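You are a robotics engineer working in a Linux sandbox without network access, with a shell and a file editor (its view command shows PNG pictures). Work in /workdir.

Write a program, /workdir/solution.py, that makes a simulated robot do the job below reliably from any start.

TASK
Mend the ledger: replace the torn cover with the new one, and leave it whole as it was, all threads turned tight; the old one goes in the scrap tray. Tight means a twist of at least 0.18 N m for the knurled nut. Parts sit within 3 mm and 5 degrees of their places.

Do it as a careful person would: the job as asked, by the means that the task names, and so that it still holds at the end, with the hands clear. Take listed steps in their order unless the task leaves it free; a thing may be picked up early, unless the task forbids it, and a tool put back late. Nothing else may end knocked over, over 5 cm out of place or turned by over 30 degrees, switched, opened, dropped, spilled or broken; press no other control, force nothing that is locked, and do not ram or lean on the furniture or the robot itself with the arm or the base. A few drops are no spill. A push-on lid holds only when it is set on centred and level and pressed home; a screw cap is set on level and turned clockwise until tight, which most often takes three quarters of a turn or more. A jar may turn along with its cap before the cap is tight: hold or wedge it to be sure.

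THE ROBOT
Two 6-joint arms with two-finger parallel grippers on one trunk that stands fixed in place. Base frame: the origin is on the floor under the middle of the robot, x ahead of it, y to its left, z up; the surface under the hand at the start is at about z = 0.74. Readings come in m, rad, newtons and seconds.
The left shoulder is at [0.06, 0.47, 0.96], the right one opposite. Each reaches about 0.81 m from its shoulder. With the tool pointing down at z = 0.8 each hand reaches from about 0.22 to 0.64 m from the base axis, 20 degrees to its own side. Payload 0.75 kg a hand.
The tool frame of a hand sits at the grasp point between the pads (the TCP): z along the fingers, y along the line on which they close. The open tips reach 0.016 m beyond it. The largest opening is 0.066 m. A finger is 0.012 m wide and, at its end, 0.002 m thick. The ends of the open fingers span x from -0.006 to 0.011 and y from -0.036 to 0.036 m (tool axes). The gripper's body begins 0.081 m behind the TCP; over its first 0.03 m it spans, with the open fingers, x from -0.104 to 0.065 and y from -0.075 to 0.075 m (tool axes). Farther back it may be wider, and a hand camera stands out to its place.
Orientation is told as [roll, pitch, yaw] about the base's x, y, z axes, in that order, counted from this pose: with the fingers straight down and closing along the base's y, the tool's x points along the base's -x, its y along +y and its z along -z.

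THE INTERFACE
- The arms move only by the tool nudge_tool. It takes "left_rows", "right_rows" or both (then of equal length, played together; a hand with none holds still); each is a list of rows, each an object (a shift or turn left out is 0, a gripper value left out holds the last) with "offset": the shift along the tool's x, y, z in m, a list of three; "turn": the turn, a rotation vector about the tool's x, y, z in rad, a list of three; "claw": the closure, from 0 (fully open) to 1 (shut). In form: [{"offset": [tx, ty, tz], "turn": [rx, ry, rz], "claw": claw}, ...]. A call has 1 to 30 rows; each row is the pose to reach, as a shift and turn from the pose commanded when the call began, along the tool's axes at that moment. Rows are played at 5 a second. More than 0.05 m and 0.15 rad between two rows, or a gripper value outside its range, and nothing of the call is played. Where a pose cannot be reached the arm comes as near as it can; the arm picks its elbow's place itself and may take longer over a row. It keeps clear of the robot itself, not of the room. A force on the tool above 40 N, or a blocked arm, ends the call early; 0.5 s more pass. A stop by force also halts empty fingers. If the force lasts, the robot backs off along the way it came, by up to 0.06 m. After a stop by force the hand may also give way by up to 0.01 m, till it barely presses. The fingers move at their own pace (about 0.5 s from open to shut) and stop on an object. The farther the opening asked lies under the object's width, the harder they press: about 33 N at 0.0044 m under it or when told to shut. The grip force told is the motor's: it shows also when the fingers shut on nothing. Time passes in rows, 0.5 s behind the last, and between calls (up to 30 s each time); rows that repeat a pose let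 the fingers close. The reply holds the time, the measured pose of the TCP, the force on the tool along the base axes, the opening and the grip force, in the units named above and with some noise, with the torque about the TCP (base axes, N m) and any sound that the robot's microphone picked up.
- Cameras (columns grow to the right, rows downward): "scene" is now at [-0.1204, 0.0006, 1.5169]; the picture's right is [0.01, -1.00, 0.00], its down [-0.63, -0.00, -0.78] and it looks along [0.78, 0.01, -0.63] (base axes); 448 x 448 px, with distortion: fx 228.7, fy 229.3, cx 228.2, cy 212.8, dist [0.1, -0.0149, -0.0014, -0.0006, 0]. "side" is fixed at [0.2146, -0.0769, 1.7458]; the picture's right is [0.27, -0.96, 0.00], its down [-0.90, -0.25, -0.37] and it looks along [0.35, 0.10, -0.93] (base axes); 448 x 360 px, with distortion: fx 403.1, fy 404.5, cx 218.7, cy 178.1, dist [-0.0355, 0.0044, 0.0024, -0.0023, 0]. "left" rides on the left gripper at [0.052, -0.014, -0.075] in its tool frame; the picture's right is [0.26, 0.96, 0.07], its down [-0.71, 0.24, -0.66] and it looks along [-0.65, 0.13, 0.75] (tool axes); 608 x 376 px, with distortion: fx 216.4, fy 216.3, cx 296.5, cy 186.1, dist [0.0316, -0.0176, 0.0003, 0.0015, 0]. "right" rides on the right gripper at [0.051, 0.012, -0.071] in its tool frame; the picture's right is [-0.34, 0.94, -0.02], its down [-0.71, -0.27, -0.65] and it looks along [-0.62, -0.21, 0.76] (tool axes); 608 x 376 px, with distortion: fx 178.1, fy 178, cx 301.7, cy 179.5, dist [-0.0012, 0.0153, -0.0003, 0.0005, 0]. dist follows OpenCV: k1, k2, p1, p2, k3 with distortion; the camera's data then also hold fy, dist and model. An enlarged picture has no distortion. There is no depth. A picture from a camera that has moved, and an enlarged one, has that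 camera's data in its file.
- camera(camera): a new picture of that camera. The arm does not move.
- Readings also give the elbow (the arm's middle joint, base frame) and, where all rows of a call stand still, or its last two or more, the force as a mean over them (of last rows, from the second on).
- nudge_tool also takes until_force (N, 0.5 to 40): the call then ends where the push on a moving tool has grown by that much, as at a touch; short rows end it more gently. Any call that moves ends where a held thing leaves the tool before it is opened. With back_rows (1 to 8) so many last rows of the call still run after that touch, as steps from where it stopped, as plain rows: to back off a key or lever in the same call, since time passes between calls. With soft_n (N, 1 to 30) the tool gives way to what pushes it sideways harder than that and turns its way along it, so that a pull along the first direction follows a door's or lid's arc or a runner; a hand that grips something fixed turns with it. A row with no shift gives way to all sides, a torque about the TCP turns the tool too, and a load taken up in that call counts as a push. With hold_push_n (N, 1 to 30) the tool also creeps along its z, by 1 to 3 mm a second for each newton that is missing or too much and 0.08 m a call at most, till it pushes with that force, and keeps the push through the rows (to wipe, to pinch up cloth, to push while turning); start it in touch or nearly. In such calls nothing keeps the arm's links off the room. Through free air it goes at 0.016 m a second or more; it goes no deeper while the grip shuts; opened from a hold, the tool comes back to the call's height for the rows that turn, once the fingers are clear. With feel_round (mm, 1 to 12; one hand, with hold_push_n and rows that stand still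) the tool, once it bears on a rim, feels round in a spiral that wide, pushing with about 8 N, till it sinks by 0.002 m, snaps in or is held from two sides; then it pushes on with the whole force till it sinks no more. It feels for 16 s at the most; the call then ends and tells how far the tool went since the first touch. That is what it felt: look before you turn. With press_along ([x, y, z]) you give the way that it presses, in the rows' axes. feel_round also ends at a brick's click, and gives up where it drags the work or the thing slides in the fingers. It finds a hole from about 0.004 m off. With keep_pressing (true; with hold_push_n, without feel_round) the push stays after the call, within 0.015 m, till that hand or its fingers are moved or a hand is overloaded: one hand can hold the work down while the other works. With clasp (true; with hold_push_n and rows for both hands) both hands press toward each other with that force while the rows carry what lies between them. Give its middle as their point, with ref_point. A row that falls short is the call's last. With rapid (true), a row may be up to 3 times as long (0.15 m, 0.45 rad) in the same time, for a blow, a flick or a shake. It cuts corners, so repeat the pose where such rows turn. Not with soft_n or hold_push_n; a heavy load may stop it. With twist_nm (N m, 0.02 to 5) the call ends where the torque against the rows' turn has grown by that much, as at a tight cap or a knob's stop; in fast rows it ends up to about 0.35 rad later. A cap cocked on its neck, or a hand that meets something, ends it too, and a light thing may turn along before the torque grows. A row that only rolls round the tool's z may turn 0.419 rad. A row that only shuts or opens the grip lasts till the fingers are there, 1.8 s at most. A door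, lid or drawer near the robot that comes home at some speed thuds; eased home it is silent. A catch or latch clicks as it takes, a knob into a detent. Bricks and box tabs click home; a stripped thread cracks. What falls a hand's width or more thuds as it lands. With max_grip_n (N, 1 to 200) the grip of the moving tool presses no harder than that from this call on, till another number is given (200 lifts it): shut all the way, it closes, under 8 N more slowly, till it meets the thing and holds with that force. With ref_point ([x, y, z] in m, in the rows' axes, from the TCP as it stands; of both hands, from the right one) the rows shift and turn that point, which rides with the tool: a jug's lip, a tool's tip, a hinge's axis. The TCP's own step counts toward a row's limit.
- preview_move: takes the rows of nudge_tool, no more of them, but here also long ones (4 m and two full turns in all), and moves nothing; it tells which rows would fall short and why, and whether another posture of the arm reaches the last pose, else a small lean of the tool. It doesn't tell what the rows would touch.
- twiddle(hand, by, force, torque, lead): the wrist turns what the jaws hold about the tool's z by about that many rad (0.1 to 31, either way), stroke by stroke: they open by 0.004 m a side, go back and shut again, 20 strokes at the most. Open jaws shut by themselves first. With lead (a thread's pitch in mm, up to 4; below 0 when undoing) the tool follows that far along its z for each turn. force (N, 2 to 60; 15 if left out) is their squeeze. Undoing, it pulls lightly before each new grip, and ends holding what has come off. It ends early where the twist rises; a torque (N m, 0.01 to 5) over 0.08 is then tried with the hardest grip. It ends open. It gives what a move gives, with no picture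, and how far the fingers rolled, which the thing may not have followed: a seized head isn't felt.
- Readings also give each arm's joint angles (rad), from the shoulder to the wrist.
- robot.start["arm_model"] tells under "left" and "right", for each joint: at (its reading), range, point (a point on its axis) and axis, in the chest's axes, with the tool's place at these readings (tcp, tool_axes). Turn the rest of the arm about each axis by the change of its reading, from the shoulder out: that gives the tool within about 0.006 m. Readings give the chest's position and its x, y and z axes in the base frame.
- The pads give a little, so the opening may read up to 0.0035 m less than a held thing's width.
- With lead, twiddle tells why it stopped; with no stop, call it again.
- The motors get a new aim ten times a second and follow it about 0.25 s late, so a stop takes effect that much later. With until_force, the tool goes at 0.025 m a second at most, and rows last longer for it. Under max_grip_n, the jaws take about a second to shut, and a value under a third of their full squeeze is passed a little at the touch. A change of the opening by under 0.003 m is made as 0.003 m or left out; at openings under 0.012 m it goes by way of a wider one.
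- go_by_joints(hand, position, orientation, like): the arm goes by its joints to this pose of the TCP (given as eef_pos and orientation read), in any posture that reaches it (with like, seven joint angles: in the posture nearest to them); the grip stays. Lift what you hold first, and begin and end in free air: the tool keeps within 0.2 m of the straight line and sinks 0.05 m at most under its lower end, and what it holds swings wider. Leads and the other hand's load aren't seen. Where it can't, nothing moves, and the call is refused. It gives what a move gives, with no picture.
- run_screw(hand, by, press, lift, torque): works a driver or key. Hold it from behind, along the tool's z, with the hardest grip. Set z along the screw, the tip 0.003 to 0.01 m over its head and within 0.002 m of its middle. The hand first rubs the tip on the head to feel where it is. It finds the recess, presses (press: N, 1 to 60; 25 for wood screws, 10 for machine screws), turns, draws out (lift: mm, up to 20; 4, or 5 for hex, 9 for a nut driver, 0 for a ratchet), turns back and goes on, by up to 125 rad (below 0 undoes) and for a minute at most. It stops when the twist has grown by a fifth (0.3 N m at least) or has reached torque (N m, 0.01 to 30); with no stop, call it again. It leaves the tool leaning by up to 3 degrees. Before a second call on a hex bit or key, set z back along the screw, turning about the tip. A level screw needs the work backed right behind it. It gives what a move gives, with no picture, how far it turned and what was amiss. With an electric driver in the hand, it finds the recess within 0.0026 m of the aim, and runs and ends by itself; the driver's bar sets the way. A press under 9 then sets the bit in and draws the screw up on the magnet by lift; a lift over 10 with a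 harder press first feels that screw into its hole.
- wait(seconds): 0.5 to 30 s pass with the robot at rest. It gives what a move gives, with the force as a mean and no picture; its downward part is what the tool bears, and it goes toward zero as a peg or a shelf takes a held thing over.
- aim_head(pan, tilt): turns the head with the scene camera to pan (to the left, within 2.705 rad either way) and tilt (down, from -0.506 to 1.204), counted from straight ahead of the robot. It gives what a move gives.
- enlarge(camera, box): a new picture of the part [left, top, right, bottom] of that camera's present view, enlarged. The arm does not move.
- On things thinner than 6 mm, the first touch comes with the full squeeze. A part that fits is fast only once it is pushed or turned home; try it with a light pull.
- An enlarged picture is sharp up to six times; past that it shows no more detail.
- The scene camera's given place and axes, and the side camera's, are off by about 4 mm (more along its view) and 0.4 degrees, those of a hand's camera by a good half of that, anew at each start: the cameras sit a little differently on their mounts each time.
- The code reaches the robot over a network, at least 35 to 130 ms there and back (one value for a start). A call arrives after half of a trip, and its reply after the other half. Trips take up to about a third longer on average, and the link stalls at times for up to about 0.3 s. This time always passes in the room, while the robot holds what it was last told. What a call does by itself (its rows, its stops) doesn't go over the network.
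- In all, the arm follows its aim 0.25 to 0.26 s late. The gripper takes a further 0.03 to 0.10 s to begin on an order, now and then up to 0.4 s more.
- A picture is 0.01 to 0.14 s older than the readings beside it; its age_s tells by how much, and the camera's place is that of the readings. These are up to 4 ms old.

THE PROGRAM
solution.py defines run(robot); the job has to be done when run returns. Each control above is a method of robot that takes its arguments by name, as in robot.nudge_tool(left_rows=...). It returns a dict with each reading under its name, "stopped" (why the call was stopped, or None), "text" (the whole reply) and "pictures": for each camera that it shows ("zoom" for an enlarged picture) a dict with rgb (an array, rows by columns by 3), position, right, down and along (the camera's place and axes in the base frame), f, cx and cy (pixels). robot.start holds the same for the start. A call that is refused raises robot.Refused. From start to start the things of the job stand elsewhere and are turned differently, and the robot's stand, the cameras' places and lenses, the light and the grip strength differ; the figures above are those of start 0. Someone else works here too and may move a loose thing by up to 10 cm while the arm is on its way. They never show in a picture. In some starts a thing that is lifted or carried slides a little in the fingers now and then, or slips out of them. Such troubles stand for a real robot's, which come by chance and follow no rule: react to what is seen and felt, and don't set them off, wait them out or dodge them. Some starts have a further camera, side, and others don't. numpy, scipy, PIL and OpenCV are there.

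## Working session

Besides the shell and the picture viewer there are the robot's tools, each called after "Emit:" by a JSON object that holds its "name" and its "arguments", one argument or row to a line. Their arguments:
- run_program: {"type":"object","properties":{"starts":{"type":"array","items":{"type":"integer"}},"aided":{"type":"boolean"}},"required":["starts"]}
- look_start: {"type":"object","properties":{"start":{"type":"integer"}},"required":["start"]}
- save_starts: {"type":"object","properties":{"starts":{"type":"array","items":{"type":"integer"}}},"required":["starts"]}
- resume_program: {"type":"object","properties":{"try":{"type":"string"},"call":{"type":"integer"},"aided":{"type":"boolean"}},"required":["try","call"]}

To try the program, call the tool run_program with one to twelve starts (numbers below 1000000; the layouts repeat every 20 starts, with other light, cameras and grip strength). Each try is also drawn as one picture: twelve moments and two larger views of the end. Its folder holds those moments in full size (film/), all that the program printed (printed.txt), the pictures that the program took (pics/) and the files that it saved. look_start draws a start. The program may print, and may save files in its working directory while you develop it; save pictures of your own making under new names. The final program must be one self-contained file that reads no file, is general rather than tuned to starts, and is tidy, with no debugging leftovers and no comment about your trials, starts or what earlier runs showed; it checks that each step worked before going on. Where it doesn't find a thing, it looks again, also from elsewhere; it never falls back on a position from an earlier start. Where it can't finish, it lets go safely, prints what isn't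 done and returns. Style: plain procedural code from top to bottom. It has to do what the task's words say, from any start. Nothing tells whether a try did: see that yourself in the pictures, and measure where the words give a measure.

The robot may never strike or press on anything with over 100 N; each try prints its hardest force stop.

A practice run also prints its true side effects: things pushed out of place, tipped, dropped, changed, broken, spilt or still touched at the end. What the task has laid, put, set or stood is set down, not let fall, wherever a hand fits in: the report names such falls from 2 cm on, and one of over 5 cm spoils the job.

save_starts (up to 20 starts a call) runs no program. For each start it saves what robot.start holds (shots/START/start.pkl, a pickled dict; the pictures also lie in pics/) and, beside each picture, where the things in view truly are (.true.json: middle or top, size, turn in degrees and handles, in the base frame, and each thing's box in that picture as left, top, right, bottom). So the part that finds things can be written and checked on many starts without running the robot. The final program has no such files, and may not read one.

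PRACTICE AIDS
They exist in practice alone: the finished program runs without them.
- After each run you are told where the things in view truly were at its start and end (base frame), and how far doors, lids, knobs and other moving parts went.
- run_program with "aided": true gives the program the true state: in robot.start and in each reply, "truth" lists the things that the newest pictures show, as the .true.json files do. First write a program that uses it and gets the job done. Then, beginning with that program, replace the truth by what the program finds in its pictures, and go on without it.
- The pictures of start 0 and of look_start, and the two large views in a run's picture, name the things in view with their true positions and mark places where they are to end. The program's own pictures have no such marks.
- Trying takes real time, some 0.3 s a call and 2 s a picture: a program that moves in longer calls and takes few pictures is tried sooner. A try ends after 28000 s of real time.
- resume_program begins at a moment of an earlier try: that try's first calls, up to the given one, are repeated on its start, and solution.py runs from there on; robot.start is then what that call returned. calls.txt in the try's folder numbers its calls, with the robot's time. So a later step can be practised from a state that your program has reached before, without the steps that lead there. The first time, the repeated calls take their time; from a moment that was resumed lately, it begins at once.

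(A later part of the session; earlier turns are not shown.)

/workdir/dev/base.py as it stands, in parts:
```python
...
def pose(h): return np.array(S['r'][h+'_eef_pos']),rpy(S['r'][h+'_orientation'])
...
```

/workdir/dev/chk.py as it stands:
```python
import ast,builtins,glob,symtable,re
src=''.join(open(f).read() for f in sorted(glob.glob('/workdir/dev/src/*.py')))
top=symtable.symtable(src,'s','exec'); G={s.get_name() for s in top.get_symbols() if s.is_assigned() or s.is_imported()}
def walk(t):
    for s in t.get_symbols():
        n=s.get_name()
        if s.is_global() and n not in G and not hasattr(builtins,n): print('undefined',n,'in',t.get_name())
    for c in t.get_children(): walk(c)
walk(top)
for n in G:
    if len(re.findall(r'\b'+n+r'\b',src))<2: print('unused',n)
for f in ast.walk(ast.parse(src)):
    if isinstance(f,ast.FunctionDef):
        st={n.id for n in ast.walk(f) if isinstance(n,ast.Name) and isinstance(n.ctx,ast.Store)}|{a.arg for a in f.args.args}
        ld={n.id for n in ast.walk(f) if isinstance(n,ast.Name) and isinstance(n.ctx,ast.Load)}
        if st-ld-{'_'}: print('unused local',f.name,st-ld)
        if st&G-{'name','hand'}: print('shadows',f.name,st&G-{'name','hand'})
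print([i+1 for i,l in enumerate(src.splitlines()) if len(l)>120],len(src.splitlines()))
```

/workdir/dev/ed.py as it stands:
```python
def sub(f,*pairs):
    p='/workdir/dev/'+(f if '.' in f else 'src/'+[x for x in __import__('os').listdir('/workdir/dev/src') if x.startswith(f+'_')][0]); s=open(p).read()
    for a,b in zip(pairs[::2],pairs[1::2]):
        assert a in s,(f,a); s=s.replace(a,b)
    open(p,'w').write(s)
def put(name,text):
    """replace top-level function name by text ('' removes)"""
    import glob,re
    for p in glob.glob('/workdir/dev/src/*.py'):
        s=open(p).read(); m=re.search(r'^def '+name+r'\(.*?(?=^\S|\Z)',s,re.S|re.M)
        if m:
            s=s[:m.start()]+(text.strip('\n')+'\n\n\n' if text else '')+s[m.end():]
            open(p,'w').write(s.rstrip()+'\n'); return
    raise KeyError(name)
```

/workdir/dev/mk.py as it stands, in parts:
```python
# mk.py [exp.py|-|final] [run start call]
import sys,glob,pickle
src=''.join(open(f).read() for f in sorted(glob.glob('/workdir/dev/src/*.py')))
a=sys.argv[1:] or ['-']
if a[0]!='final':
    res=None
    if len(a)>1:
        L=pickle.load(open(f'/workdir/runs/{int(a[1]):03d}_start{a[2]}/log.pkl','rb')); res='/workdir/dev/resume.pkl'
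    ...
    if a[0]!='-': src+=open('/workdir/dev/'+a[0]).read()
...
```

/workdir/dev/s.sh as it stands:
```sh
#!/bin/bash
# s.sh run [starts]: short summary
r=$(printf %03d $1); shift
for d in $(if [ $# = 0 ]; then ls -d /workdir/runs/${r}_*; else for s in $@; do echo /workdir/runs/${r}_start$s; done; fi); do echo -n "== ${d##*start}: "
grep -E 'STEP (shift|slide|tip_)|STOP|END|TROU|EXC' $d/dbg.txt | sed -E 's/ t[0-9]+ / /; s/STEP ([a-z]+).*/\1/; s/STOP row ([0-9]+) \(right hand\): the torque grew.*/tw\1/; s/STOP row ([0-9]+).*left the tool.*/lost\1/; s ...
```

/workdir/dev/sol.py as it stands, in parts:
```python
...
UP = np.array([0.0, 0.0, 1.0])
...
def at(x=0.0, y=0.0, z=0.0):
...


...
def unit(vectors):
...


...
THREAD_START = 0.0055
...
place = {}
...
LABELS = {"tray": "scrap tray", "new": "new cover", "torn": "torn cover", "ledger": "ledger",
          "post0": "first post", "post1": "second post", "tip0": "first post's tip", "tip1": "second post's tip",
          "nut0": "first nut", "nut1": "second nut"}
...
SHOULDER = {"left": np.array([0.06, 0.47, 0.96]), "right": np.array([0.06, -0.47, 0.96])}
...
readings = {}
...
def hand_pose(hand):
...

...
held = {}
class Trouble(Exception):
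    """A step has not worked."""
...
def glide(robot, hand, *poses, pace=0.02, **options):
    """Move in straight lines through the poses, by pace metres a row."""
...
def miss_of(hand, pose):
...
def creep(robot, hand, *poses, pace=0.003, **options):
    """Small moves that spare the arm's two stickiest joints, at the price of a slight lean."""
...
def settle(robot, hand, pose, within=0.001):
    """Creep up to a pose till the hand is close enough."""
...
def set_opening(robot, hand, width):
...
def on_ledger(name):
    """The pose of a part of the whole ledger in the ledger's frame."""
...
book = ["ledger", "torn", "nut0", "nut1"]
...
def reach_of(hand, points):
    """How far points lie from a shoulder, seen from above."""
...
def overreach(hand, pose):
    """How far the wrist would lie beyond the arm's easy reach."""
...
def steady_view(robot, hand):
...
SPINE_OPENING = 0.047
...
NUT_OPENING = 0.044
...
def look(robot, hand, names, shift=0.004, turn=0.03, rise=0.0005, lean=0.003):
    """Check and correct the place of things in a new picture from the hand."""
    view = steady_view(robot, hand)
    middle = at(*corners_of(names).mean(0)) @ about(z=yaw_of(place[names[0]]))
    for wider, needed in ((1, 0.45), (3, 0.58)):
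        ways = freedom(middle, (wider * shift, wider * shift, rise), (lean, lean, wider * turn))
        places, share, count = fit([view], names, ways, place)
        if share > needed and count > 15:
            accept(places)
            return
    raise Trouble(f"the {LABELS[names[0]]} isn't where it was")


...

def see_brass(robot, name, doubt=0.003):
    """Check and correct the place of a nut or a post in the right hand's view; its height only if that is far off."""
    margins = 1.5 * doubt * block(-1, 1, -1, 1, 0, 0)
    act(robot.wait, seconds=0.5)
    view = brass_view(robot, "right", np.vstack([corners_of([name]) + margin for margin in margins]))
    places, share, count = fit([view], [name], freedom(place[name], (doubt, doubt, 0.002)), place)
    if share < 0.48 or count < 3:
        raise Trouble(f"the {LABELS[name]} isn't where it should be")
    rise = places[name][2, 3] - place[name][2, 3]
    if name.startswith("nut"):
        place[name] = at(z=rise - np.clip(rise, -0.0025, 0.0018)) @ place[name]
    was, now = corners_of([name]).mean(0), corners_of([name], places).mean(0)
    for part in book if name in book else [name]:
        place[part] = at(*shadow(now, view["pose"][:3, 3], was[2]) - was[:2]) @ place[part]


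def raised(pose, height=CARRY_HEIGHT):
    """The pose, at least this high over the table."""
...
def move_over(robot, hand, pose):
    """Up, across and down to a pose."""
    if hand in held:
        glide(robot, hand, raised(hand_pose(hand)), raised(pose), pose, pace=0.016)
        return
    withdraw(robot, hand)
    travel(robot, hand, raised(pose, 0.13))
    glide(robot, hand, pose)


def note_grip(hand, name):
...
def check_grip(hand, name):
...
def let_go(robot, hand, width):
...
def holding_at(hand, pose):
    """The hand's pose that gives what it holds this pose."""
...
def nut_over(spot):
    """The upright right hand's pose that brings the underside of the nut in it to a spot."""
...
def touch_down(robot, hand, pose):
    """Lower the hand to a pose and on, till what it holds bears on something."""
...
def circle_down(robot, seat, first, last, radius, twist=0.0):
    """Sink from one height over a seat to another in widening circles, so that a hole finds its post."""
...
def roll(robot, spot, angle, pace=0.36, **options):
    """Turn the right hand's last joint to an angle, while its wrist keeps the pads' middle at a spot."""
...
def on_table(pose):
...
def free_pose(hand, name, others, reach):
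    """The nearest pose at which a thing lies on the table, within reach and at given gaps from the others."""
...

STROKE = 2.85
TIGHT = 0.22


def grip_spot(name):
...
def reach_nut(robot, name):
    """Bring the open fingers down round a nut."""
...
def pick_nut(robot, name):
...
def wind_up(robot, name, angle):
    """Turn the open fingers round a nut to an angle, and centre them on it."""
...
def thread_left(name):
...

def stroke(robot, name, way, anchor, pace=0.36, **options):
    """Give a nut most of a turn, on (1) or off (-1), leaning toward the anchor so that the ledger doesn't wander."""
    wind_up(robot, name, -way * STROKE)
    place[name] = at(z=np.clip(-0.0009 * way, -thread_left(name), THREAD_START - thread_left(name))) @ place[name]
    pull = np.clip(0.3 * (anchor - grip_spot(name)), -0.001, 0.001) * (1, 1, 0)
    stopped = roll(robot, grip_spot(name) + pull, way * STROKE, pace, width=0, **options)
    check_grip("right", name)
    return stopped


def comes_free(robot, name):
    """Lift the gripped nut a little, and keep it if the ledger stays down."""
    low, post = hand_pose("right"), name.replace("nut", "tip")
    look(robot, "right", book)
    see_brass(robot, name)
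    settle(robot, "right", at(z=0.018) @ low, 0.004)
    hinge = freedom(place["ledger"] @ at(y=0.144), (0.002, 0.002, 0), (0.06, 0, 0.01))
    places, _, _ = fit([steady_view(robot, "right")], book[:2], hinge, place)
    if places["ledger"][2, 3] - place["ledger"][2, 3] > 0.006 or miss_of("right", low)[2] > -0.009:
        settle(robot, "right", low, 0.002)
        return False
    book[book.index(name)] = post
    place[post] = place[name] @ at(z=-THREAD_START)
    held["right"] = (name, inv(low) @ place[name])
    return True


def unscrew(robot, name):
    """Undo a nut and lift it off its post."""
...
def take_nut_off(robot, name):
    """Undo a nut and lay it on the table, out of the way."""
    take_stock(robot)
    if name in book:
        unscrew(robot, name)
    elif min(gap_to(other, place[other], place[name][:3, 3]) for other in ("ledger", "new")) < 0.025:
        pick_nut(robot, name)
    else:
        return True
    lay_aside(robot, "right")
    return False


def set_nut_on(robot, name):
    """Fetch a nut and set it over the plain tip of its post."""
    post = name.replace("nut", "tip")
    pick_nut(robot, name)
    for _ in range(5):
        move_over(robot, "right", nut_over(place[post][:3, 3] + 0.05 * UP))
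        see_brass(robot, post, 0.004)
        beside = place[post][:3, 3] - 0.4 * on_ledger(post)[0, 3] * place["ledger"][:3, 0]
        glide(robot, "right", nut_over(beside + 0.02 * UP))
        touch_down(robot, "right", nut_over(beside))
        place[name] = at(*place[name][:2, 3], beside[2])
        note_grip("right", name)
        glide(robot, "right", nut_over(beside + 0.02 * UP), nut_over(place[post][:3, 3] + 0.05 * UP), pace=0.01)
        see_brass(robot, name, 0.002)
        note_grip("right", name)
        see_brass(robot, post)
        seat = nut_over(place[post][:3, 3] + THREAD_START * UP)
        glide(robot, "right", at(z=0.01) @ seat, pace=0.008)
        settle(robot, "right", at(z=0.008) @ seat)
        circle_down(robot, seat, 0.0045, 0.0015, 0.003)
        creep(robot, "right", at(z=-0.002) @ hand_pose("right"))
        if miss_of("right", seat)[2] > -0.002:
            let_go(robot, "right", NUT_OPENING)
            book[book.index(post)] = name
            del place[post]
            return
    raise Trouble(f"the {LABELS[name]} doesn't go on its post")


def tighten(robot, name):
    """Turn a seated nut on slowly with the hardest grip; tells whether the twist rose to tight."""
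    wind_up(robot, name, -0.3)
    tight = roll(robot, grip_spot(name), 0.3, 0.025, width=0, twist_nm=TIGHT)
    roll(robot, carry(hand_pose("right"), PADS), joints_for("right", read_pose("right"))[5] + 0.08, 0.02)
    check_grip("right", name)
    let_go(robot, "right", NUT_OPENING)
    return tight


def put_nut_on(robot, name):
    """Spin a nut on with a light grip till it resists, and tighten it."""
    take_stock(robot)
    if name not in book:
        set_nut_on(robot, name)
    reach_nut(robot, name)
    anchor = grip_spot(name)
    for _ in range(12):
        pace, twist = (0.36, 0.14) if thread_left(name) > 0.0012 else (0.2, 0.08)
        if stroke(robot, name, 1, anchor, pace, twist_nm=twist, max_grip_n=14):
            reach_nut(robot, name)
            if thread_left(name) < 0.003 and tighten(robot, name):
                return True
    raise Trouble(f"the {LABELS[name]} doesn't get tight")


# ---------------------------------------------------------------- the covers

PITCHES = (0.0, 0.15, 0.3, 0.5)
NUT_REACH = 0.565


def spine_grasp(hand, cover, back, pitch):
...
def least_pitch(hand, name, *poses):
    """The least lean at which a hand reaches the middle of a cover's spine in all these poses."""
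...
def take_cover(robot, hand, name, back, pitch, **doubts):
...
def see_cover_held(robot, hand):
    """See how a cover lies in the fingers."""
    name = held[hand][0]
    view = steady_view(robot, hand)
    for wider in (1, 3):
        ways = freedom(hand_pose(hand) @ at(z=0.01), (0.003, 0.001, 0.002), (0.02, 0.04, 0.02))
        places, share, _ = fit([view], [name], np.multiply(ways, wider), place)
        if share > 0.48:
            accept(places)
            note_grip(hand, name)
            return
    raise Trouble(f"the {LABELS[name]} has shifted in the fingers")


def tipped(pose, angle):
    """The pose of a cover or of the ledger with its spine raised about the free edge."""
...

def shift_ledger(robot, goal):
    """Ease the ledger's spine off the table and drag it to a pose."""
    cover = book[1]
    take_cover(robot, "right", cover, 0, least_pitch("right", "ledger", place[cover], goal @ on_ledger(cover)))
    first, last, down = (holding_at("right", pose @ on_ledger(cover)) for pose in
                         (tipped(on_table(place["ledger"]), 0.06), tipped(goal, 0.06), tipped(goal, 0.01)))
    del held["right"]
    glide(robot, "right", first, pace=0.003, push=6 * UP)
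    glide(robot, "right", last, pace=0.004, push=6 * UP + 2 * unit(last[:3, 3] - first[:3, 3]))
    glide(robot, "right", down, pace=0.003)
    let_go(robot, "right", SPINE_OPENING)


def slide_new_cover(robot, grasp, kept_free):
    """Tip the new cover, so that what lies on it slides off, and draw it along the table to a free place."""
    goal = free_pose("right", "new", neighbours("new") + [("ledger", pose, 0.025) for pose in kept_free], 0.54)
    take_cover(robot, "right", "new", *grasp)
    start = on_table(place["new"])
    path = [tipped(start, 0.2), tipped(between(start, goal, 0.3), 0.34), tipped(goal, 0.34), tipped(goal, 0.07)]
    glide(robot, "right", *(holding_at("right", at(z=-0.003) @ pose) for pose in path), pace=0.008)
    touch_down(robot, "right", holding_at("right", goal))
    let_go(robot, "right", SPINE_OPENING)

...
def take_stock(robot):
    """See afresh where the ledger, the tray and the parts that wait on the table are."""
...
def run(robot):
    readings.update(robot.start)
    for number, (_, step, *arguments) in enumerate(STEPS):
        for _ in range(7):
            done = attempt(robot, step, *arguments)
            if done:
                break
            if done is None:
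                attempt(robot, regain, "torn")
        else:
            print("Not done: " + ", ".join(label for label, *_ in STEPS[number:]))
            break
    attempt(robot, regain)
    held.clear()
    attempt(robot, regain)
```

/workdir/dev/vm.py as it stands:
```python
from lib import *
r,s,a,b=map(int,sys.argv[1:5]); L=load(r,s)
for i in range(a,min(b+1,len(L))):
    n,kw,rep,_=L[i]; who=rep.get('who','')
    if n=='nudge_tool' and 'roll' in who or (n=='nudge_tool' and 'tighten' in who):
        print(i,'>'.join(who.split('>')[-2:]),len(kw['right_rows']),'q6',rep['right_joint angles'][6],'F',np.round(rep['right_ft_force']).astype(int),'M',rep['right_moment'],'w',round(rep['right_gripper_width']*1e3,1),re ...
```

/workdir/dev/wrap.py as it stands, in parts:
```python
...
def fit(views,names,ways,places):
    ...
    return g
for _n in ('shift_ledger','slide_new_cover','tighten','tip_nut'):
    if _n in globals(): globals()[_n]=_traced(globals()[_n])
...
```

```bash
cd /workdir/dev; cat > e.py <<'E'
from ed import *
sub('j','''    places, _, _ = fit([steady_view(robot, "right")], book[:2], hinge, place)
    if places["ledger"][2, 3] - place["ledger"][2, 3] > 0.006 or miss_of("right", low)[2] > -0.009:
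''','''    places, share, _ = fit([steady_view(robot, "right")], book[:2], hinge, place)
    came_along = share > 0.45 and places["ledger"][2, 3] - place["ledger"][2, 3] > 0.006
    if came_along or miss_of("right", low)[2] > -0.009:
''','TIGHT = 0.22','TIGHT = 0.2')
put('set_nut_on','''
def set_nut_on(robot, name):
    """Fetch a nut, gauge its height on the spine, and set it over the plain tip of its post."""
    post = name.replace("nut", "tip")
    outlook = 0.058 * UP + 0.007 * unit((place[post][:3, 3] - SHOULDER["right"]) * (1, 1, 0))
    pick_nut(robot, name)
    for _ in range(5):
        move_over(robot, "right", nut_over(place[post][:3, 3] + outlook))
        see_brass(robot, post, 0.004)
        beside = place[post][:3, 3] - 0.4 * on_ledger(post)[0, 3] * place["ledger"][:3, 0]
        glide(robot, "right", nut_over(beside + 0.02 * UP))
        touch_down(robot, "right", nut_over(beside))
        place[name] = at(*place[name][:2, 3], beside[2])
        note_grip("right", name)
        glide(robot, "right", nut_over(beside + 0.02 * UP), nut_over(place[post][:3, 3] + outlook), pace=0.01)
        see_brass(robot, name, 0.002, 0.3)
        note_grip("right", name)
        see_brass(robot, post)
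        seat = nut_over(place[post][:3, 3] + THREAD_START * UP)
        glide(robot, "right", at(z=0.03) @ seat, at(z=0.01) @ seat, pace=0.008)
        settle(robot, "right", at(z=0.008) @ seat)
        circle_down(robot, seat, 0.0045, 0.0015, 0.003)
        creep(robot, "right", at(z=-0.002) @ hand_pose("right"))
        if miss_of("right", seat)[2] > -0.002:
            let_go(robot, "right", NUT_OPENING)
            book[book.index(post)] = name
            place[name] = place.pop(post) @ at(z=THREAD_START)
            return
    raise Trouble(f"the {LABELS[name]} doesn't go on its post")
''')
put('stroke','''
def stroke(robot, name, way, anchor, **options):
    """Give a nut most of a turn, on (1) or off (-1), leaning toward the anchor so that the ledger doesn't wander."""
    wind_up(robot, name, -way * STROKE)
    advance(name, 2 * way * STROKE)
    pull = np.clip(0.3 * (anchor - grip_spot(name)), -0.001, 0.001) * (1, 1, 0)
    stopped = roll(robot, grip_spot(name) + pull, way * STROKE, width=0, **options)
    check_grip("right", name)
    return stopped
''')
sub('j','''def stroke(''','''def advance(name, angle):
    """Reckon with a nut's way along its thread as it is turned on by an angle."""
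    left = thread_left(name)
    place[name] = at(z=np.clip(-PITCH * angle / (2 * np.pi), -left, THREAD_START - left)) @ place[name]


def stroke(''','STROKE = 2.85\n','STROKE = 2.85\nPITCH = 0.001\n')
put('tighten','''
def tighten(robot, name):
    """One stroke in short steps with the hardest grip; tells whether the twist, less the wrist's drag, got tight."""
    wind_up(robot, name, -STROKE)
    angle, drags, twists = -STROKE, [], []
    for _ in range(5):
        angle += 0.05
        roll(robot, grip_spot(name), angle, 0.05)
        drags.append(readings["right_moment"][2])
    set_opening(robot, "right", 0)
    while angle < STROKE:
        step = 0.2 if len(twists) > 1 and max(twists[-2:]) < 0.1 else 0.06
        angle += step
        advance(name, step)
        roll(robot, grip_spot(name), angle, 0.07)
        check_grip("right", name)
        twists.append(readings["right_moment"][2] - np.mean(drags))
        if np.clip(np.subtract(twists[-8:], TIGHT), 0, 0.1).sum() > 0.15:
            let_go(robot, "right", NUT_OPENING)
            return True
        if twists[-1] < 0.08:
            drags.append(readings["right_moment"][2])
    return False
''')
put('put_nut_on','''
def put_nut_on(robot, name):
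    """Spin a nut most of the way on with a light grip, and tighten it."""
    take_stock(robot)
    if draw_near(robot, name):
        return False
    if name not in book:
        set_nut_on(robot, name)
        reach_nut(robot, name)
        anchor = grip_spot(name)
        for _ in range(5):
            if stroke(robot, name, 1, anchor, twist_nm=0.14, max_grip_n=14):
                break
    reach_nut(robot, name)
    for _ in range(8):
        if tighten(robot, name):
            see_brass(robot, name)
            if thread_left(name) > 0.002:
                raise Trouble(f"the {LABELS[name]} binds before it is down")
            return True
    raise Trouble(f"the {LABELS[name]} doesn't get tight")
''')
sub('j','''    take_stock(robot)
    if name in book:
        unscrew(robot, name)
''','''    take_stock(robot)
    if draw_near(robot, name):
        return False
    if name in book:
        unscrew(robot, name)
''')
sub('h','''def see_brass(robot, name, doubt=0.003):''','''def see_brass(robot, name, doubt=0.003, needed=0.45):''','''share < 0.48 or count < 3''','''share < needed or count < 2.5''',
'''    """Up, across and down to a pose."""
''','''    """Up, across and down to a pose."""
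    if overreach(hand, raised(pose)) > 0.013:
        raise Trouble(f"the work lies beyond the {hand} hand's reach")
''')
sub('k','''    for wider in (1, 3):
''','''    for wider, needed in ((1, 0.42), (3, 0.5)):
''','''share > 0.48''','''share > needed''')
put('shift_ledger','''
def shift_ledger(robot, goal):
    """Drag the ledger to a pose by its cover's spine, which is eased off the table if both nuts hold it."""
    cover, ease = book[1], 0.06 * (book[2:] == ["nut0", "nut1"])
    take_cover(robot, "right", cover, 0, least_pitch("right", "ledger", place[cover], goal @ on_ledger(cover)))
    first, last, down = (holding_at("right", pose @ on_ledger(cover)) for pose in
                         (tipped(on_table(place["ledger"]), ease), tipped(goal, ease), tipped(goal, ease / 6)))
    del held["right"]
    glide(robot, "right", first, pace=0.003, push=100 * ease * UP)
    glide(robot, "right", last, pace=0.004, push=100 * ease * UP + 2 * unit(last[:3, 3] - first[:3, 3]))
    glide(robot, "right", down, pace=0.003)
    let_go(robot, "right", SPINE_OPENING)


def draw_near(robot, nut):
    """Drag the ledger back if a nut's post has got beyond the right hand's reach; tells whether it had."""
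    if reach_of("right", (place["ledger"] @ on_ledger(nut))[:3, 3]) < NUT_REACH + 0.01:
        return False
    others = [(name, pose, 0.005) for name, pose in place.items() if name not in book]
    shift_ledger(robot, free_pose("right", "ledger", others, NUT_REACH - 0.013))
    return True
''')
sub('l','range(7)','range(12)')
E
python e.py; python chk.py; grep -n "PITCH\b" src/*.py; cat >> wrap.py <<'E'
E
python - <<'E'
import sys; sys.path.insert(0,'/workdir/dev')
from ed import *
sub('j','PITCH = 0.001','LEAD = 0.001','-PITCH * angle','-LEAD * angle')
E
python mk.py -
```

```text
shadows expected_edges {'run'}
shadows read_pose {'roll'}
shadows act {'grip'}
shadows facing {'roll'}
shadows calibrate {'roll'}
[] 1688
src/j_nuts.py:6:PITCH = 0.001
src/j_nuts.py:46:    place[name] = at(z=np.clip(-PITCH * angle / (2 * np.pi), -left, THREAD_START - left)) @ place[name]
```

Emit:
{"name": "run_program", "arguments": {
  "starts": [12,0,1,2,3,6],
  "aided": true
}}

```text
start 12: the program ran to its end; ended at 1253 s after 874 calls; force stops 0; side effects: none; picture: runs/030_start12/film.png
truly, at the start (base frame, m): back board middle [0.453, -0.012, 0.767], turned -103.0 degrees; page section middle [0.452, -0.013, 0.748], turned -103.0 degrees; page section middle [0.452, -0.013, 0.757], turned -103.0 degrees; page section middle [0.452, -0.013, 0.765], turned -103.0 degrees; new cover middle [0.408, -0.293, 0.748], turned -93.0 degrees; knurled nut middle [0.38, -0.057, 0.792], turned -103.0 degrees; knurled nut middle [0.497, -0.085, 0.793], turned -158.0 degrees; torn cover middle [0.453, -0.012, 0.777], turned -103.0 degrees; scrap tray top [0.511, 0.241, 0.744], turned -98.0 degrees; scrap tray middle [0.511, 0.241, 0.759], turned -98.0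 degrees
truly, at the end (base frame, m): back board middle [0.453, -0.015, 0.767], turned -103.0 degrees; page section middle [0.453, -0.016, 0.748], turned -103.0 degrees; page section middle [0.453, -0.016, 0.757], turned -103.0 degrees; page section middle [0.453, -0.016, 0.765], turned -103.0 degrees; new cover middle [0.454, -0.015, 0.777], turned -103.0 degrees; knurled nut middle [0.381, -0.061, 0.792], turned -90.0 degrees; knurled nut middle [0.498, -0.088, 0.792], turned -147.0 degrees; torn cover middle [0.512, 0.24, 0.752], turned 83.0 degrees; scrap tray top [0.511, 0.241, 0.744], turned -98.0 degrees; guide card middle [0.382, 0.578, 0.797], turned -93.0 degrees; guide card middle [0.384, 0.617, 0.797], turned -93.0 degrees; guide card middle [0.386, 0.656, 0.797], turned -93.0 degrees; guide card middle [0.388, 0.695, 0.797], turned -93.0 degrees; guide card middle [0.39, 0.734, 0.797], turned -93.0 degrees; partition middle [0.513, -0.668, 0.823], turned -93.0 degrees; guide stand middle [0.388, 0.695, 0.754], turned -93.0 degrees

start 0: the program ran to its end; ended at 1228 s after 887 calls; force stops 0; side effects: none; picture: runs/030_start0/film.png
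truly, at the start (base frame, m): back board middle [0.547, -0.125, 0.772], turned -79.0 degrees; page section middle [0.547, -0.127, 0.751], turned -79.0 degrees; page section middle [0.547, -0.127, 0.76], turned -79.0 degrees; page section middle [0.547, -0.126, 0.77], turned -79.0 degrees; new cover middle [0.577, -0.276, 0.748], turned -85.0 degrees; knurled nut middle [0.495, -0.201, 0.801], turned -79.0 degrees; knurled nut middle [0.623, -0.177, 0.802], turned -144.0 degrees; torn cover middle [0.547, -0.125, 0.783], turned -79.0 degrees; scrap tray top [0.544, 0.266, 0.743], turned -95.0 degrees
truly, at the end (base frame, m): back board middle [0.549, -0.127, 0.769], turned -80.0 degrees; page section middle [0.548, -0.129, 0.749], turned -80.0 degrees; page section middle [0.548, -0.129, 0.758], turned -80.0 degrees; page section middle [0.548, -0.128, 0.767], turned -80.0 degrees; new cover middle [0.549, -0.126, 0.781], turned -80.0 degrees; knurled nut middle [0.497, -0.204, 0.797], turned -98.0 degrees; knurled nut middle [0.625, -0.18, 0.797], turned -171.0 degrees; torn cover middle [0.544, 0.252, 0.752], turned 86.0 degrees; scrap tray top [0.544, 0.266, 0.743], turned -95.0 degrees; guide card middle [0.465, 0.54, 0.795], turned -90.0 degrees; guide card middle [0.465, 0.577, 0.795], turned -90.0 degrees; guide card middle [0.465, 0.615, 0.795], turned -90.0 degrees; guide card middle [0.465, 0.652, 0.795], turned -90.0 degrees; guide card middle [0.465, 0.69, 0.795], turned -90.0 degrees; guide stand middle [0.465, 0.654, 0.753], turned -90.0 degrees; guide card middle [0.465, 0.727, 0.795], turned -90.0 degrees

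start 1: the program ran to its end; ended at 1196 s after 834 calls; force stops 0; side effects: none; picture: runs/030_start1/film.png
truly, at the start (base frame, m): back board middle [0.448, -0.148, 0.781], turned -113.0 degrees; page section middle [0.448, -0.15, 0.76], turned -113.0 degrees; page section middle [0.448, -0.15, 0.77], turned -113.0 degrees; page section middle [0.448, -0.149, 0.779], turned -113.0 degrees; new cover middle [0.499, -0.337, 0.757], turned -84.0 degrees; knurled nut middle [0.361, -0.184, 0.812], turned -163.0 degrees; knurled nut middle [0.483, -0.236, 0.813], turned 130.0 degrees; torn cover middle [0.448, -0.148, 0.793], turned -113.0 degrees; scrap tray top [0.491, 0.244, 0.752], turned -102.0 degrees; scrap tray middle [0.491, 0.244, 0.766], turned -102.0 degrees
truly, at the end (base frame, m): back board middle [0.443, -0.153, 0.779], turned -115.0 degrees; page section middle [0.442, -0.154, 0.758], turned -115.0 degrees; page section middle [0.442, -0.154, 0.767], turned -115.0 degrees; page section middle [0.442, -0.154, 0.777], turned -115.0 degrees; new cover middle [0.442, -0.153, 0.79], turned -115.0 degrees; knurled nut middle [0.354, -0.186, 0.807], turned 161.0 degrees; knurled nut middle [0.475, -0.242, 0.807], turned 83.0 degrees; torn cover middle [0.493, 0.237, 0.761], turned 78.0 degrees; scrap tray top [0.491, 0.244, 0.752], turned -102.0 degrees; guide card middle [0.426, 0.557, 0.798], turned -96.0 degrees; guide card middle [0.43, 0.591, 0.798], turned -96.0 degrees; guide card middle [0.433, 0.624, 0.798], turned -96.0 degrees; guide card middle [0.437, 0.657, 0.798], turned -96.0 degrees; guide card middle [0.441, 0.69, 0.798], turned -96.0 degrees; partition middle [0.477, -0.712, 0.831], turned -96.0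 degrees; guide stand middle [0.437, 0.658, 0.761], turned -96.0 degrees

start 2: the program ran to its end; ended at 719 s after 541 calls; force stops 0; side effects: none; picture: runs/030_start2/film.png
truly, at the start (base frame, m): back board middle [0.519, -0.246, 0.779], turned -79.0 degrees; page section middle [0.519, -0.248, 0.759], turned -79.0 degrees; page section middle [0.519, -0.248, 0.769], turned -79.0 degrees; new cover middle [0.616, -0.31, 0.755], turned -102.0 degrees; knurled nut middle [0.469, -0.321, 0.806], turned -79.0 degrees; knurled nut middle [0.593, -0.297, 0.807], turned 30.0 degrees; torn cover middle [0.519, -0.246, 0.79], turned -79.0 degrees; scrap tray top [0.484, 0.165, 0.751], turned -66.0 degrees; scrap tray middle [0.484, 0.165, 0.765], turned -66.0 degrees; grooved shelf middle [0.45, -0.675, 0.767], turned -102.0 degrees; partition middle [0.626, -0.646, 0.831], turned -89.0 degrees; partition middle [0.673, -0.645, 0.831], turned -89.0 degrees
truly, at the end (base frame, m): back board middle [0.527, -0.257, 0.775], turned -80.0 degrees; page section middle [0.528, -0.258, 0.755], turned -80.0 degrees; page section middle [0.528, -0.258, 0.765], turned -80.0 degrees; page section middle [0.528, -0.258, 0.774], turned -80.0 degrees; new cover middle [0.56, -0.437, 0.755], turned -83.0 degrees; knurled nut middle [0.403, -0.113, 0.754], turned -125.0 degrees; knurled nut middle [0.642, -0.292, 0.808], turned 10.0 degrees; torn cover middle [0.527, -0.257, 0.786], turned -80.0 degrees; scrap tray top [0.484, 0.165, 0.751], turned -66.0 degrees; guide card middle [0.405, 0.602, 0.796], turned -89.0 degrees; guide card middle [0.404, 0.636, 0.796], turned -89.0 degrees; guide card middle [0.403, 0.669, 0.796], turned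 -89.0 degrees; guide card middle [0.403, 0.702, 0.796], turned -89.0 degrees; partition middle [0.626, -0.646, 0.831], turned -89.0 degrees; partition middle [0.673, -0.645, 0.831], turned -89.0 degrees; guide card middle [0.402, 0.736, 0.796], turned -89.0 degrees
Not done: taking the second nut off, scrapping the torn cover, fitting the new cover, screwing the first nut tight, screwing the second nut tight, putting the ledger back in its place

start 3: the program ran to its end; ended at 1109 s after 780 calls; force stops 0; side effects: none; picture: runs/030_start3/film.png
truly, at the start (base frame, m): back board middle [0.493, -0.123, 0.775], turned -76.0 degrees; page section middle [0.494, -0.125, 0.754], turned -76.0 degrees; page section middle [0.494, -0.125, 0.763], turned -76.0 degrees; new cover middle [0.497, -0.22, 0.749], turned -69.0 degrees; knurled nut middle [0.446, -0.203, 0.802], turned -76.0 degrees; knurled nut middle [0.573, -0.172, 0.802], turned -76.0 degrees; torn cover middle [0.493, -0.123, 0.786], turned -76.0 degrees; scrap tray top [0.462, 0.215, 0.745], turned -71.0 degrees; scrap tray middle [0.462, 0.215, 0.758], turned -71.0 degrees
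truly, at the end (base frame, m): back board middle [0.496, -0.125, 0.771], turned -76.0 degrees; page section middle [0.496, -0.126, 0.75], turned -77.0 degrees; page section middle [0.496, -0.126, 0.759], turned -77.0 degrees; page section middle [0.496, -0.126, 0.769], turned -77.0 degrees; new cover middle [0.496, -0.125, 0.782], turned -77.0 degrees; knurled nut middle [0.448, -0.205, 0.798], turned 157.0 degrees; knurled nut middle [0.575, -0.174, 0.798], turned 172.0 degrees; torn cover middle [0.464, 0.207, 0.753], turned 109.0 degrees; scrap tray top [0.462, 0.215, 0.745], turned -71.0 degrees; guide card middle [0.332, 0.578, 0.794], turned -84.0 degrees; guide card middle [0.328, 0.613, 0.794], turned -84.0 degrees; guide card middle [0.324, 0.649, 0.794], turned -84.0 degrees; guide card middle [0.32, 0.685, 0.794], turned -84.0 degrees; guide card middle [0.316, 0.72, 0.794], turned -84.0 degrees; guide stand middle [0.32, 0.686, 0.754], turned -84.0 degrees; guide card middle [0.312, 0.756, 0.794], turned -84.0 degrees

start 6: the program ran to its end; ended at 1082 s after 765 calls; force stops 0; side effects: none; picture: runs/030_start6/film.png
truly, at the start (base frame, m): back board middle [0.437, -0.03, 0.778], turned -74.0 degrees; page section middle [0.438, -0.032, 0.758], turned -74.0 degrees; page section middle [0.438, -0.032, 0.767], turned -74.0 degrees; page section middle [0.438, -0.031, 0.776], turned -74.0 degrees; new cover middle [0.434, -0.175, 0.755], turned -75.0 degrees; knurled nut middle [0.395, -0.107, 0.807], turned -34.0 degrees; knurled nut middle [0.514, -0.073, 0.806], turned 74.0 degrees; torn cover middle [0.437, -0.03, 0.789], turned -74.0 degrees; scrap tray top [0.567, 0.321, 0.751], turned -100.0 degrees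; scrap tray middle [0.567, 0.321, 0.764], turned -100.0 degrees
truly, at the end (base frame, m): back board middle [0.442, -0.033, 0.776], turned -75.0 degrees; page section middle [0.442, -0.035, 0.756], turned -75.0 degrees; page section middle [0.442, -0.034, 0.765], turned -75.0 degrees; page section middle [0.442, -0.035, 0.774], turned -75.0 degrees; new cover middle [0.442, -0.034, 0.786], turned -74.0 degrees; knurled nut middle [0.399, -0.11, 0.802], turned -91.0 degrees; knurled nut middle [0.519, -0.078, 0.802], turned 13.0 degrees; torn cover middle [0.558, 0.317, 0.759], turned 80.0 degrees; scrap tray top [0.567, 0.321, 0.751], turned -100.0 degrees; guide card middle [0.445, 0.643, 0.804], turned -95.0 degrees; guide card middle [0.448, 0.682, 0.804], turned -95.0 degrees; partition middle [0.527, -0.61, 0.829], turned -95.0 degrees; grooved shelf middle [0.352, -0.702, 0.768], turned -102.0 degrees; guide card middle [0.451, 0.721, 0.804], turned -95.0 degrees; partition middle [0.572, -0.615, 0.829], turned -95.0 degrees; guide card middle [0.455, 0.759, 0.804], turned -95.0 degrees
```

```bash
cd /workdir/dev; ./s.sh 30; grep -A60 "take_nut_off nut1" /workdir/runs/030_start2/dbg.txt | grep -v "fit tray\|fit new" | cut -c1-150 | head -50; python vm.py 30 12 0 900 | grep -A1 tighten | awk '{print $1,$2,$5,$0}' | sed -E 's/ [0-9]+ [a-z_>]+ [0-9]+ q6.*M \[[^,]*,[^,]*,/ /' | awk '{printf "%s:%s ", $3,$4} END {print ""}'
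```

```text
== 0: 95 slide|118 shift|474 tw16|817 T:put_nut_on>tighten>check_grip|818 lost1|818 T:regain>let_go>set_opening|861 shift|887 END real 1278 cpu 64|
== 1: 95 slide|834 END real 1252 cpu 74|
== 12: 90 shift|658 tw17|848 shift|874 END real 1228 cpu 43|
== 2: 90 slide|290 lost12|290 T:unscrew>stroke>roll|343 T:stroke>wind_up>see_brass|362 T:unscrew>reach_nut>see_brass|381 T:unscrew>reach_nut>see_brass|400 T:unscrew>reach_nut>see_brass|419 T:unscrew>reach_nut>see_brass|438 T:unscrew>reach_nut>see_brass|457 T:unscrew>reach_nut>see_brass|476 T:unscrew>reach_nut>see_brass|495 T:unscrew>reach_nut>see_brass|514 T:unscrew>reach_nut>see_brass|533 T:unscrew>reach_nut>see_brass|541 END real 629 cpu 47|
== 3: 90 slide|114 slide|122 lost13|122 T:make_room>slide_new_cover>glide|135 slide|753 shift|780 END real 1108 cpu 63|
== 6: 90 slide|113 shift|740 shift|765 END real 1102 cpu 52|
194 t264 STEP take_nut_off nut1
201 t269   fit ledger+ 0.88 279 d [ 0.1 -0.1  0.6] [0. 0. 0.] -> [ 533.2 -307.9  736.5] 9.7 0.0
201 t269   fit ledger+ 0.58 231 d [-0.6  0.1  0.4] [-0.1  0.2  0.1] -> [ 512.  -179.9  736.4] -170.3 0.2
201 t269   fit ledger+ 0.88 279 d [ 0.1 -0.1  0.6] [0. 0. 0.] -> [ 533.2 -307.9  736.5] 9.7 0.0
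201 t269   fit ledger+ 0.58 231 d [-0.6  0.1  0.4] [-0.1  0.2  0.1] -> [ 512.  -179.9  736.4] -170.3 0.2
201 t269   fit ledger+ 0.88 279 d [-0.1  0.1  0.2] [ 0.  0. -0.] -> [ 533.1 -307.9  736.7] 9.7 0.0
201 t269   fit ledger+ 0.88 279 d [-0.  0.  0.] [ 0.  0. -0.] -> [ 533.  -307.9  736.8] 9.7 0.0
208 t277   fit ledger+ 0.75 63 d [ 0.4 -0.3  0.4] [ 0.1 -0.  -0.1] -> [ 533.5 -308.1  736.3] 9.6 0.1
210 t278   fit nut1 0.93 14 d [ 1.2  0.8 -0.3] [ 0. -0. -0.] -> [ 596.5 -296.7  783.7] 9.6 0.1
218 t289   fit nut1 0.91 17 d [-1.6 -0.7 -0.5] [ 0. -0. -0.] -> [ 594.9 -297.7  783.5] 9.6 0.1
223 t301   fit nut1 0.85 17 d [-1.  -0.6 -0.5] [ 0. -0. -0.] -> [ 594.3 -298.4  784.3] 9.6 0.1
228 t313   fit nut1 0.92 17 d [-0.7 -0.2 -0.3] [ 0. -0. -0.] -> [ 594.  -298.6  785.5] 9.6 0.1
232 t324   fit nut1 0.93 17 d [-0.7 -0.3 -0.5] [ 0. -0. -0.] -> [ 593.6 -298.9  786.2] 9.6 0.1
239 t338   fit nut1 0.91 17 d [-1.4 -0.9 -0.4] [ 0. -0. -0.] -> [ 592.7 -299.9  787.2] 9.6 0.1
243 t349   fit nut1 0.92 17 d [ 0.   0.1 -0.4] [ 0. -0. -0.] -> [ 592.9 -299.7  788.1] 9.6 0.1
249 t362   fit nut1 0.84 17 d [-0.5  0.1 -1.3] [ 0. -0. -0.] -> [ 592.7 -299.5  788.1] 9.6 0.1
257 t377   fit nut1 0.93 16 d [-0.8 -0.9 -1.2] [ 0. -0. -0.] -> [ 592.9 -300.2  788.2] 9.6 0.1
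262 t385   fit ledger+ 0.71 106 d [1.3 0.2 0.1] [-0.1  0.1 -0.4] -> [ 533.  -309.8  736.4] 9.2 0.1
264 t386   fit nut1 1.00 7 d [-2.1 -0.4 -0.9] [-0. -0. -0.] -> [ 593.1 -300.6  788.5] 9.2 0.1
267 t390   fit ledger+ 0.50 88 d [ 0.7 -1.  13.2] [-5.2  0.  -0. ] -> [ 532.5 -311.6  749.6] 9.2 5.2
271 t398   fit nut1 0.95 17 d [-0.6 -0.5 -1. ] [-0. -0. -0.] -> [ 593.2 -301.3  788.4] 9.2 0.1
276 t410   fit nut1 0.94 17 d [-1.3 -0.9 -1.1] [-0. -0. -0.] -> [ 592.8 -302.1  788.2] 9.2 0.1
279 t416   fit ledger+ 0.59 96 d [0.6 0.3 0.3] [ 0.   0.1 -0.8] -> [ 531.9 -311.4  736.6] 8.4 0.2
281 t417   fit nut1 1.00 7 d [-1.6  1.1 -0.9] [0. 0. 0.] -> [ 592.5 -301.3  788.6] 8.4 0.2
285 t422   fit ledger+ 0.46 96 d [ 1.1 -6.8 12. ] [-4.7  0.   0.4] -> [ 532.9 -317.2  748.6] 8.9 4.6
289 t429   fit nut1 0.88 17 d [-0.1 -0.3 -1.4] [0. 0. 0.] -> [ 593.1 -301.8  788.1] 8.4 0.2
290 t429 STOP row 12 (right hand): the held thing left the tool.
290 t433 TROUBLE the right hand was stopped: stopped in row 12 (right hand): the held thing left the tool; the commanded pose is now the measured one 
293 t438 STEP take_nut_off nut1
300 t442   fit ledger+ 0.45 283 d [13.   0.6  1.4] [-0.9  0.3  1.8] -> [ 544.5 -308.1  738. ] 10.3 1.0
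300 t442   fit ledger+ 0.45 234 d [-8.5 -0.9 -1.1] [ 0.4 -0.8  2. ] -> [ 521.  -180.1  735.5] -169.5 0.9
300 t442   fit ledger+ 0.90 281 d [14.9 -9.9  0. ] [-0.1  0.   2.4] -> [ 547.8 -318.2  736.6] 10.8 0.1
300 t442   fit ledger+ 0.56 234 d [-9.6 10.1 -0.1] [0.2 0.1 2.4] -> [ 523.7 -190.8  736.5] -169.2 0.2
300 t442   fit ledger+ 0.90 281 d [ 0.1 -0.  -0. ] [-0. -0.  0.] -> [ 547.9 -318.2  736.6] 10.8 0.1
300 t442   fit ledger+ 0.90 281 d [ 0. -0. -0.] [-0. -0.  0.] -> [ 547.9 -318.2  736.6] 10.8 0.1
307 t450   fit ledger+ 0.69 64 d [0.  0.2 0.4] [ 0.1 -0.   0.1] -> [ 547.9 -318.   736.3] 10.9 0.1
309 t452   fit nut1 0.92 15 d [ 2.  -0.3  3. ] [-0.  0.  0.] -> [ 611.7 -306.1  786.9] 10.9 0.1
317 t462   fit nut1 0.91 17 d [-3.6 -0.7  2.7] [-0.  0.  0.] -> [ 609.3 -307.4  787.9] 10.9 0.1
325 t477   fit nut1 0.94 17 d [-0.2 -0.3  0.9] [-0.  0.  0.] -> [ 607.8 -308.1  787.9] 10.9 0.1
330 t490   fit nut1 0.90 17 d [ 0.8 -0.3  0.3] [-0.  0.  0.] -> [ 607.9 -308.5  788.2] 10.9 0.1
334 t500   fit nut1 0.93 17 d [-0.2  0.6 -0.4] [-0.  0.  0.] -> [ 607.4 -308.   788.3] 10.9 0.1
339 t513   fit nut1 0.92 17 d [-0.6 -0.3 -1.1] [-0.  0.  0.] -> [ 607.2 -308.3  788.3] 10.9 0.1
343 t524   fit nut1 0.01 12 d [-5.5  4.7  1.3] [-0.  0.  0.] -> [ 601.6 -304.5  790.7] 10.9 0.1
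343 t524 TROUBLE the second nut isn't where it should be attempt>take_nut_off>unscrew>stroke>wind_up>see_brass
346 t528 STEP take_nut_off nut1
353 t533   fit ledger+ 0.90 273 d [-1.9  0.8  0.5] [-0.1  0.2 -1. ] -> [ 544.2 -319.4  736.8] 9.8 0.3
353 t533   fit ledger+ 0.56 227 d [-0.9 -0.9  0.4] [-0.1  0.2 -0.8] -> [ 522.5 -191.4  736.7] -170.0 0.2
353 t533   fit ledger+ 0.90 273 d [-1.9  0.8  0.5] [-0.1  0.2 -1. ] -> [ 544.2 -319.4  736.8] 9.8 0.3
353 t533   fit ledger+ 0.56 227 d [-0.9 -0.9  0.4] [-0.1  0.2 -0.8] -> [ 522.6 -191.4  736.7] -170.0 0.2
353 t533   fit ledger+ 0.90 273 d [-0.1  0.   0.1] [-0.  0. -0.] -> [ 544.  -319.4  736.9] 9.8 0.3
-2.8:0.16] -2.752:0.1] -2.698:0.1] -2.651:0.09] -2.604:0.13] -2.604:-0.02] -2.546:0.1] -2.485:0.08] -2.283:0.17] -2.087:0.2] -1.89:0.17] -1.682:0.1] -1.478:0.1] -1.279:0.07] -1.077:0.12] -0.885:0.13] -0.682:0.09] -0.48:0.1] -0.278:0.16] -0.084:0.08] 0.119:0.1] 0.318:0.15] 0.524:0.14] 0.717:0.18] 0.911:0.1] 1.114:0.18] 1.318:0.13] 1.517:0.19] 1.719:0.16] 1.918:0.17] 2.117:0.13] 2.321:0.1] 2.517:0.2] 2.723:0.17] 2.915:0.09] -2.854:-0.15] -2.801:0.18] -2.751:0.1] -2.7:0.13] -2.649:0.07] -2.608:0.14] -2.608:-0.09] -2.541:0.11] -2.482:0.08] -2.283:0.14] -2.087:0.08] -1.89:0.13] -1.682:0.1] -1.482:0.15] -1.281:0.1] -1.084:0.18] -0.883:0.18] -0.682:0.11] -0.48:0.11] -0.278:0.14] -0.077:0.12] 0.119:0.14] 0.321:0.11] 0.517:0.11] 0.717:0.14] 0.918:0.14] 1.117:0.07] 1.319:0.07] 1.52:0.18] 1.723:0.15] 1.913:0.17] 2.117:0.14] 2.318:0.17] 2.524:0.09] 2.721:0.12] 2.915:0.13] -2.843:-0.13] : -2.805:0.11] -2.749:0.1] -2.702:0.12] -2.655:0.08] -2.599:0.07] -2.599:-0.01] -2.541:0.16] -2.484:0.2] -2.281:0.16] -2.079:0.13] -1.885:0.13] -1.681:0.13] -1.482:0.13] -1.283:0.1] -1.084:0.13] -0.888:0.17] -0.681:0.11] -0.489:0.17] -0.288:0.18] -0.086:0.18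] 0.115:0.19] 0.316:0.25] 0.368:0.3] 0.438:0.28] 0.499:0.13] 0.552:0.25] 0.607:0.2] 0.668:0.31] 0.735:0.35] 0.789:0.37] 0.852:0.4] 0.908:0.42] 0.909:0.09] : -2.801:0.16] -2.751:0.08] -2.704:0.14] -2.648:0.07] -2.601:0.12] -2.601:-0.09] -2.539:0.11] -2.485:0.1] -2.285:0.18] -2.084:0.13] -1.885:0.08] -1.686:0.18] -1.487:0.13] -1.279:0.14] -1.084:0.11] -0.88:0.06] -0.688:0.2] -0.48:0.12] -0.286:0.11] -0.086:0.1] 0.122:0.06] 0.312:0.12] 0.511:0.11] 0.721:0.1] 0.916:0.07] 1.117:0.07] 1.318:0.09] 1.517:0.08] 1.714:0.16] 1.918:0.11] 2.119:0.11] 2.32:0.12] 2.524:0.06] 2.721:0.14] 2.915:0.16] -2.841:-0.08] : -2.805:0.11] -2.745:0.09] -2.702:0.13] -2.651:0.1] -2.604:0.15] -2.604:-0.01] -2.545:0.09] -2.48:0.14] -2.283:0.13] -2.08:0.07] -1.88:0.19] -1.681:0.15] -1.48:0.12] -1.283:0.12] -1.079:0.13] -0.887:0.13] -0.682:0.09] -0.482:0.08] -0.279:0.09] -0.079:0.09] 0.119:0.13] 0.316:0.12] 0.513:0.07] 0.716:0.12] 0.922:0.11] 1.117:0.1] 1.321:0.13] 1.518:0.09] 1.716:0.22] 1.775:0.17] 1.84:0.21] 2.032:0.17] 2.238:0.17] 2.435:0.19] 2.63:0.19] 2.834:0.19] 3.035:0.16] -2.852:-0.12] : -2.8:0.05] -2.758:0.09] -2.698:0.07] -2.651:0.12] -2.597:0.06] -2.595:0.02] -2.541:0.1] -2.48:0.11] -2.279:0.08] -2.084:0.13] -1.883:0.13] -1.679:0.05] -1.482:0.11] -1.279:0.1] -1.084:0.12] -0.883:0.14] -0.686:0.08] -0.487:0.11] -0.288:0.09] -0.086:0.07] 0.12:0.08] 0.316:0.12] 0.517:0.17] 0.714:0.15] 0.915:0.11] 1.114:0.17] 1.314:0.14] 1.511:0.16] 1.712:0.24] 1.775:0.2] 1.829:0.21] 1.895:0.19] 1.948:0.2] 2.157:0.2] 2.358:0.16] 2.56:0.17] 2.752:0.15] 2.955:0.16] -2.852:-0.14] -2.801:0.1] -2.749:0.11] -2.704:0.1] -2.655:0.16] -2.599:0.07] -2.597:0.04] -2.539:0.17] -2.482:0.17] -2.276:0.15] -2.087:0.17] -1.885:0.18] -1.686:0.19] -1.487:0.19] -1.286:0.13] -1.079:0.12] -0.881:0.17] -0.689:0.17] -0.483:0.18] -0.279:0.11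] -0.087:0.08] 0.119:0.14] 0.316:0.11] 0.515:0.09] 0.716:0.1] 0.918:0.15] 1.115:0.11] 1.311:0.12] 1.518:0.13] 1.716:0.09] 1.918:0.11] 2.117:0.12] 2.314:0.3] 2.368:0.33] 2.435:0.23] 2.492:0.23] 2.684:0.48] 2.747:0.47] 2.752:0.15] 
```

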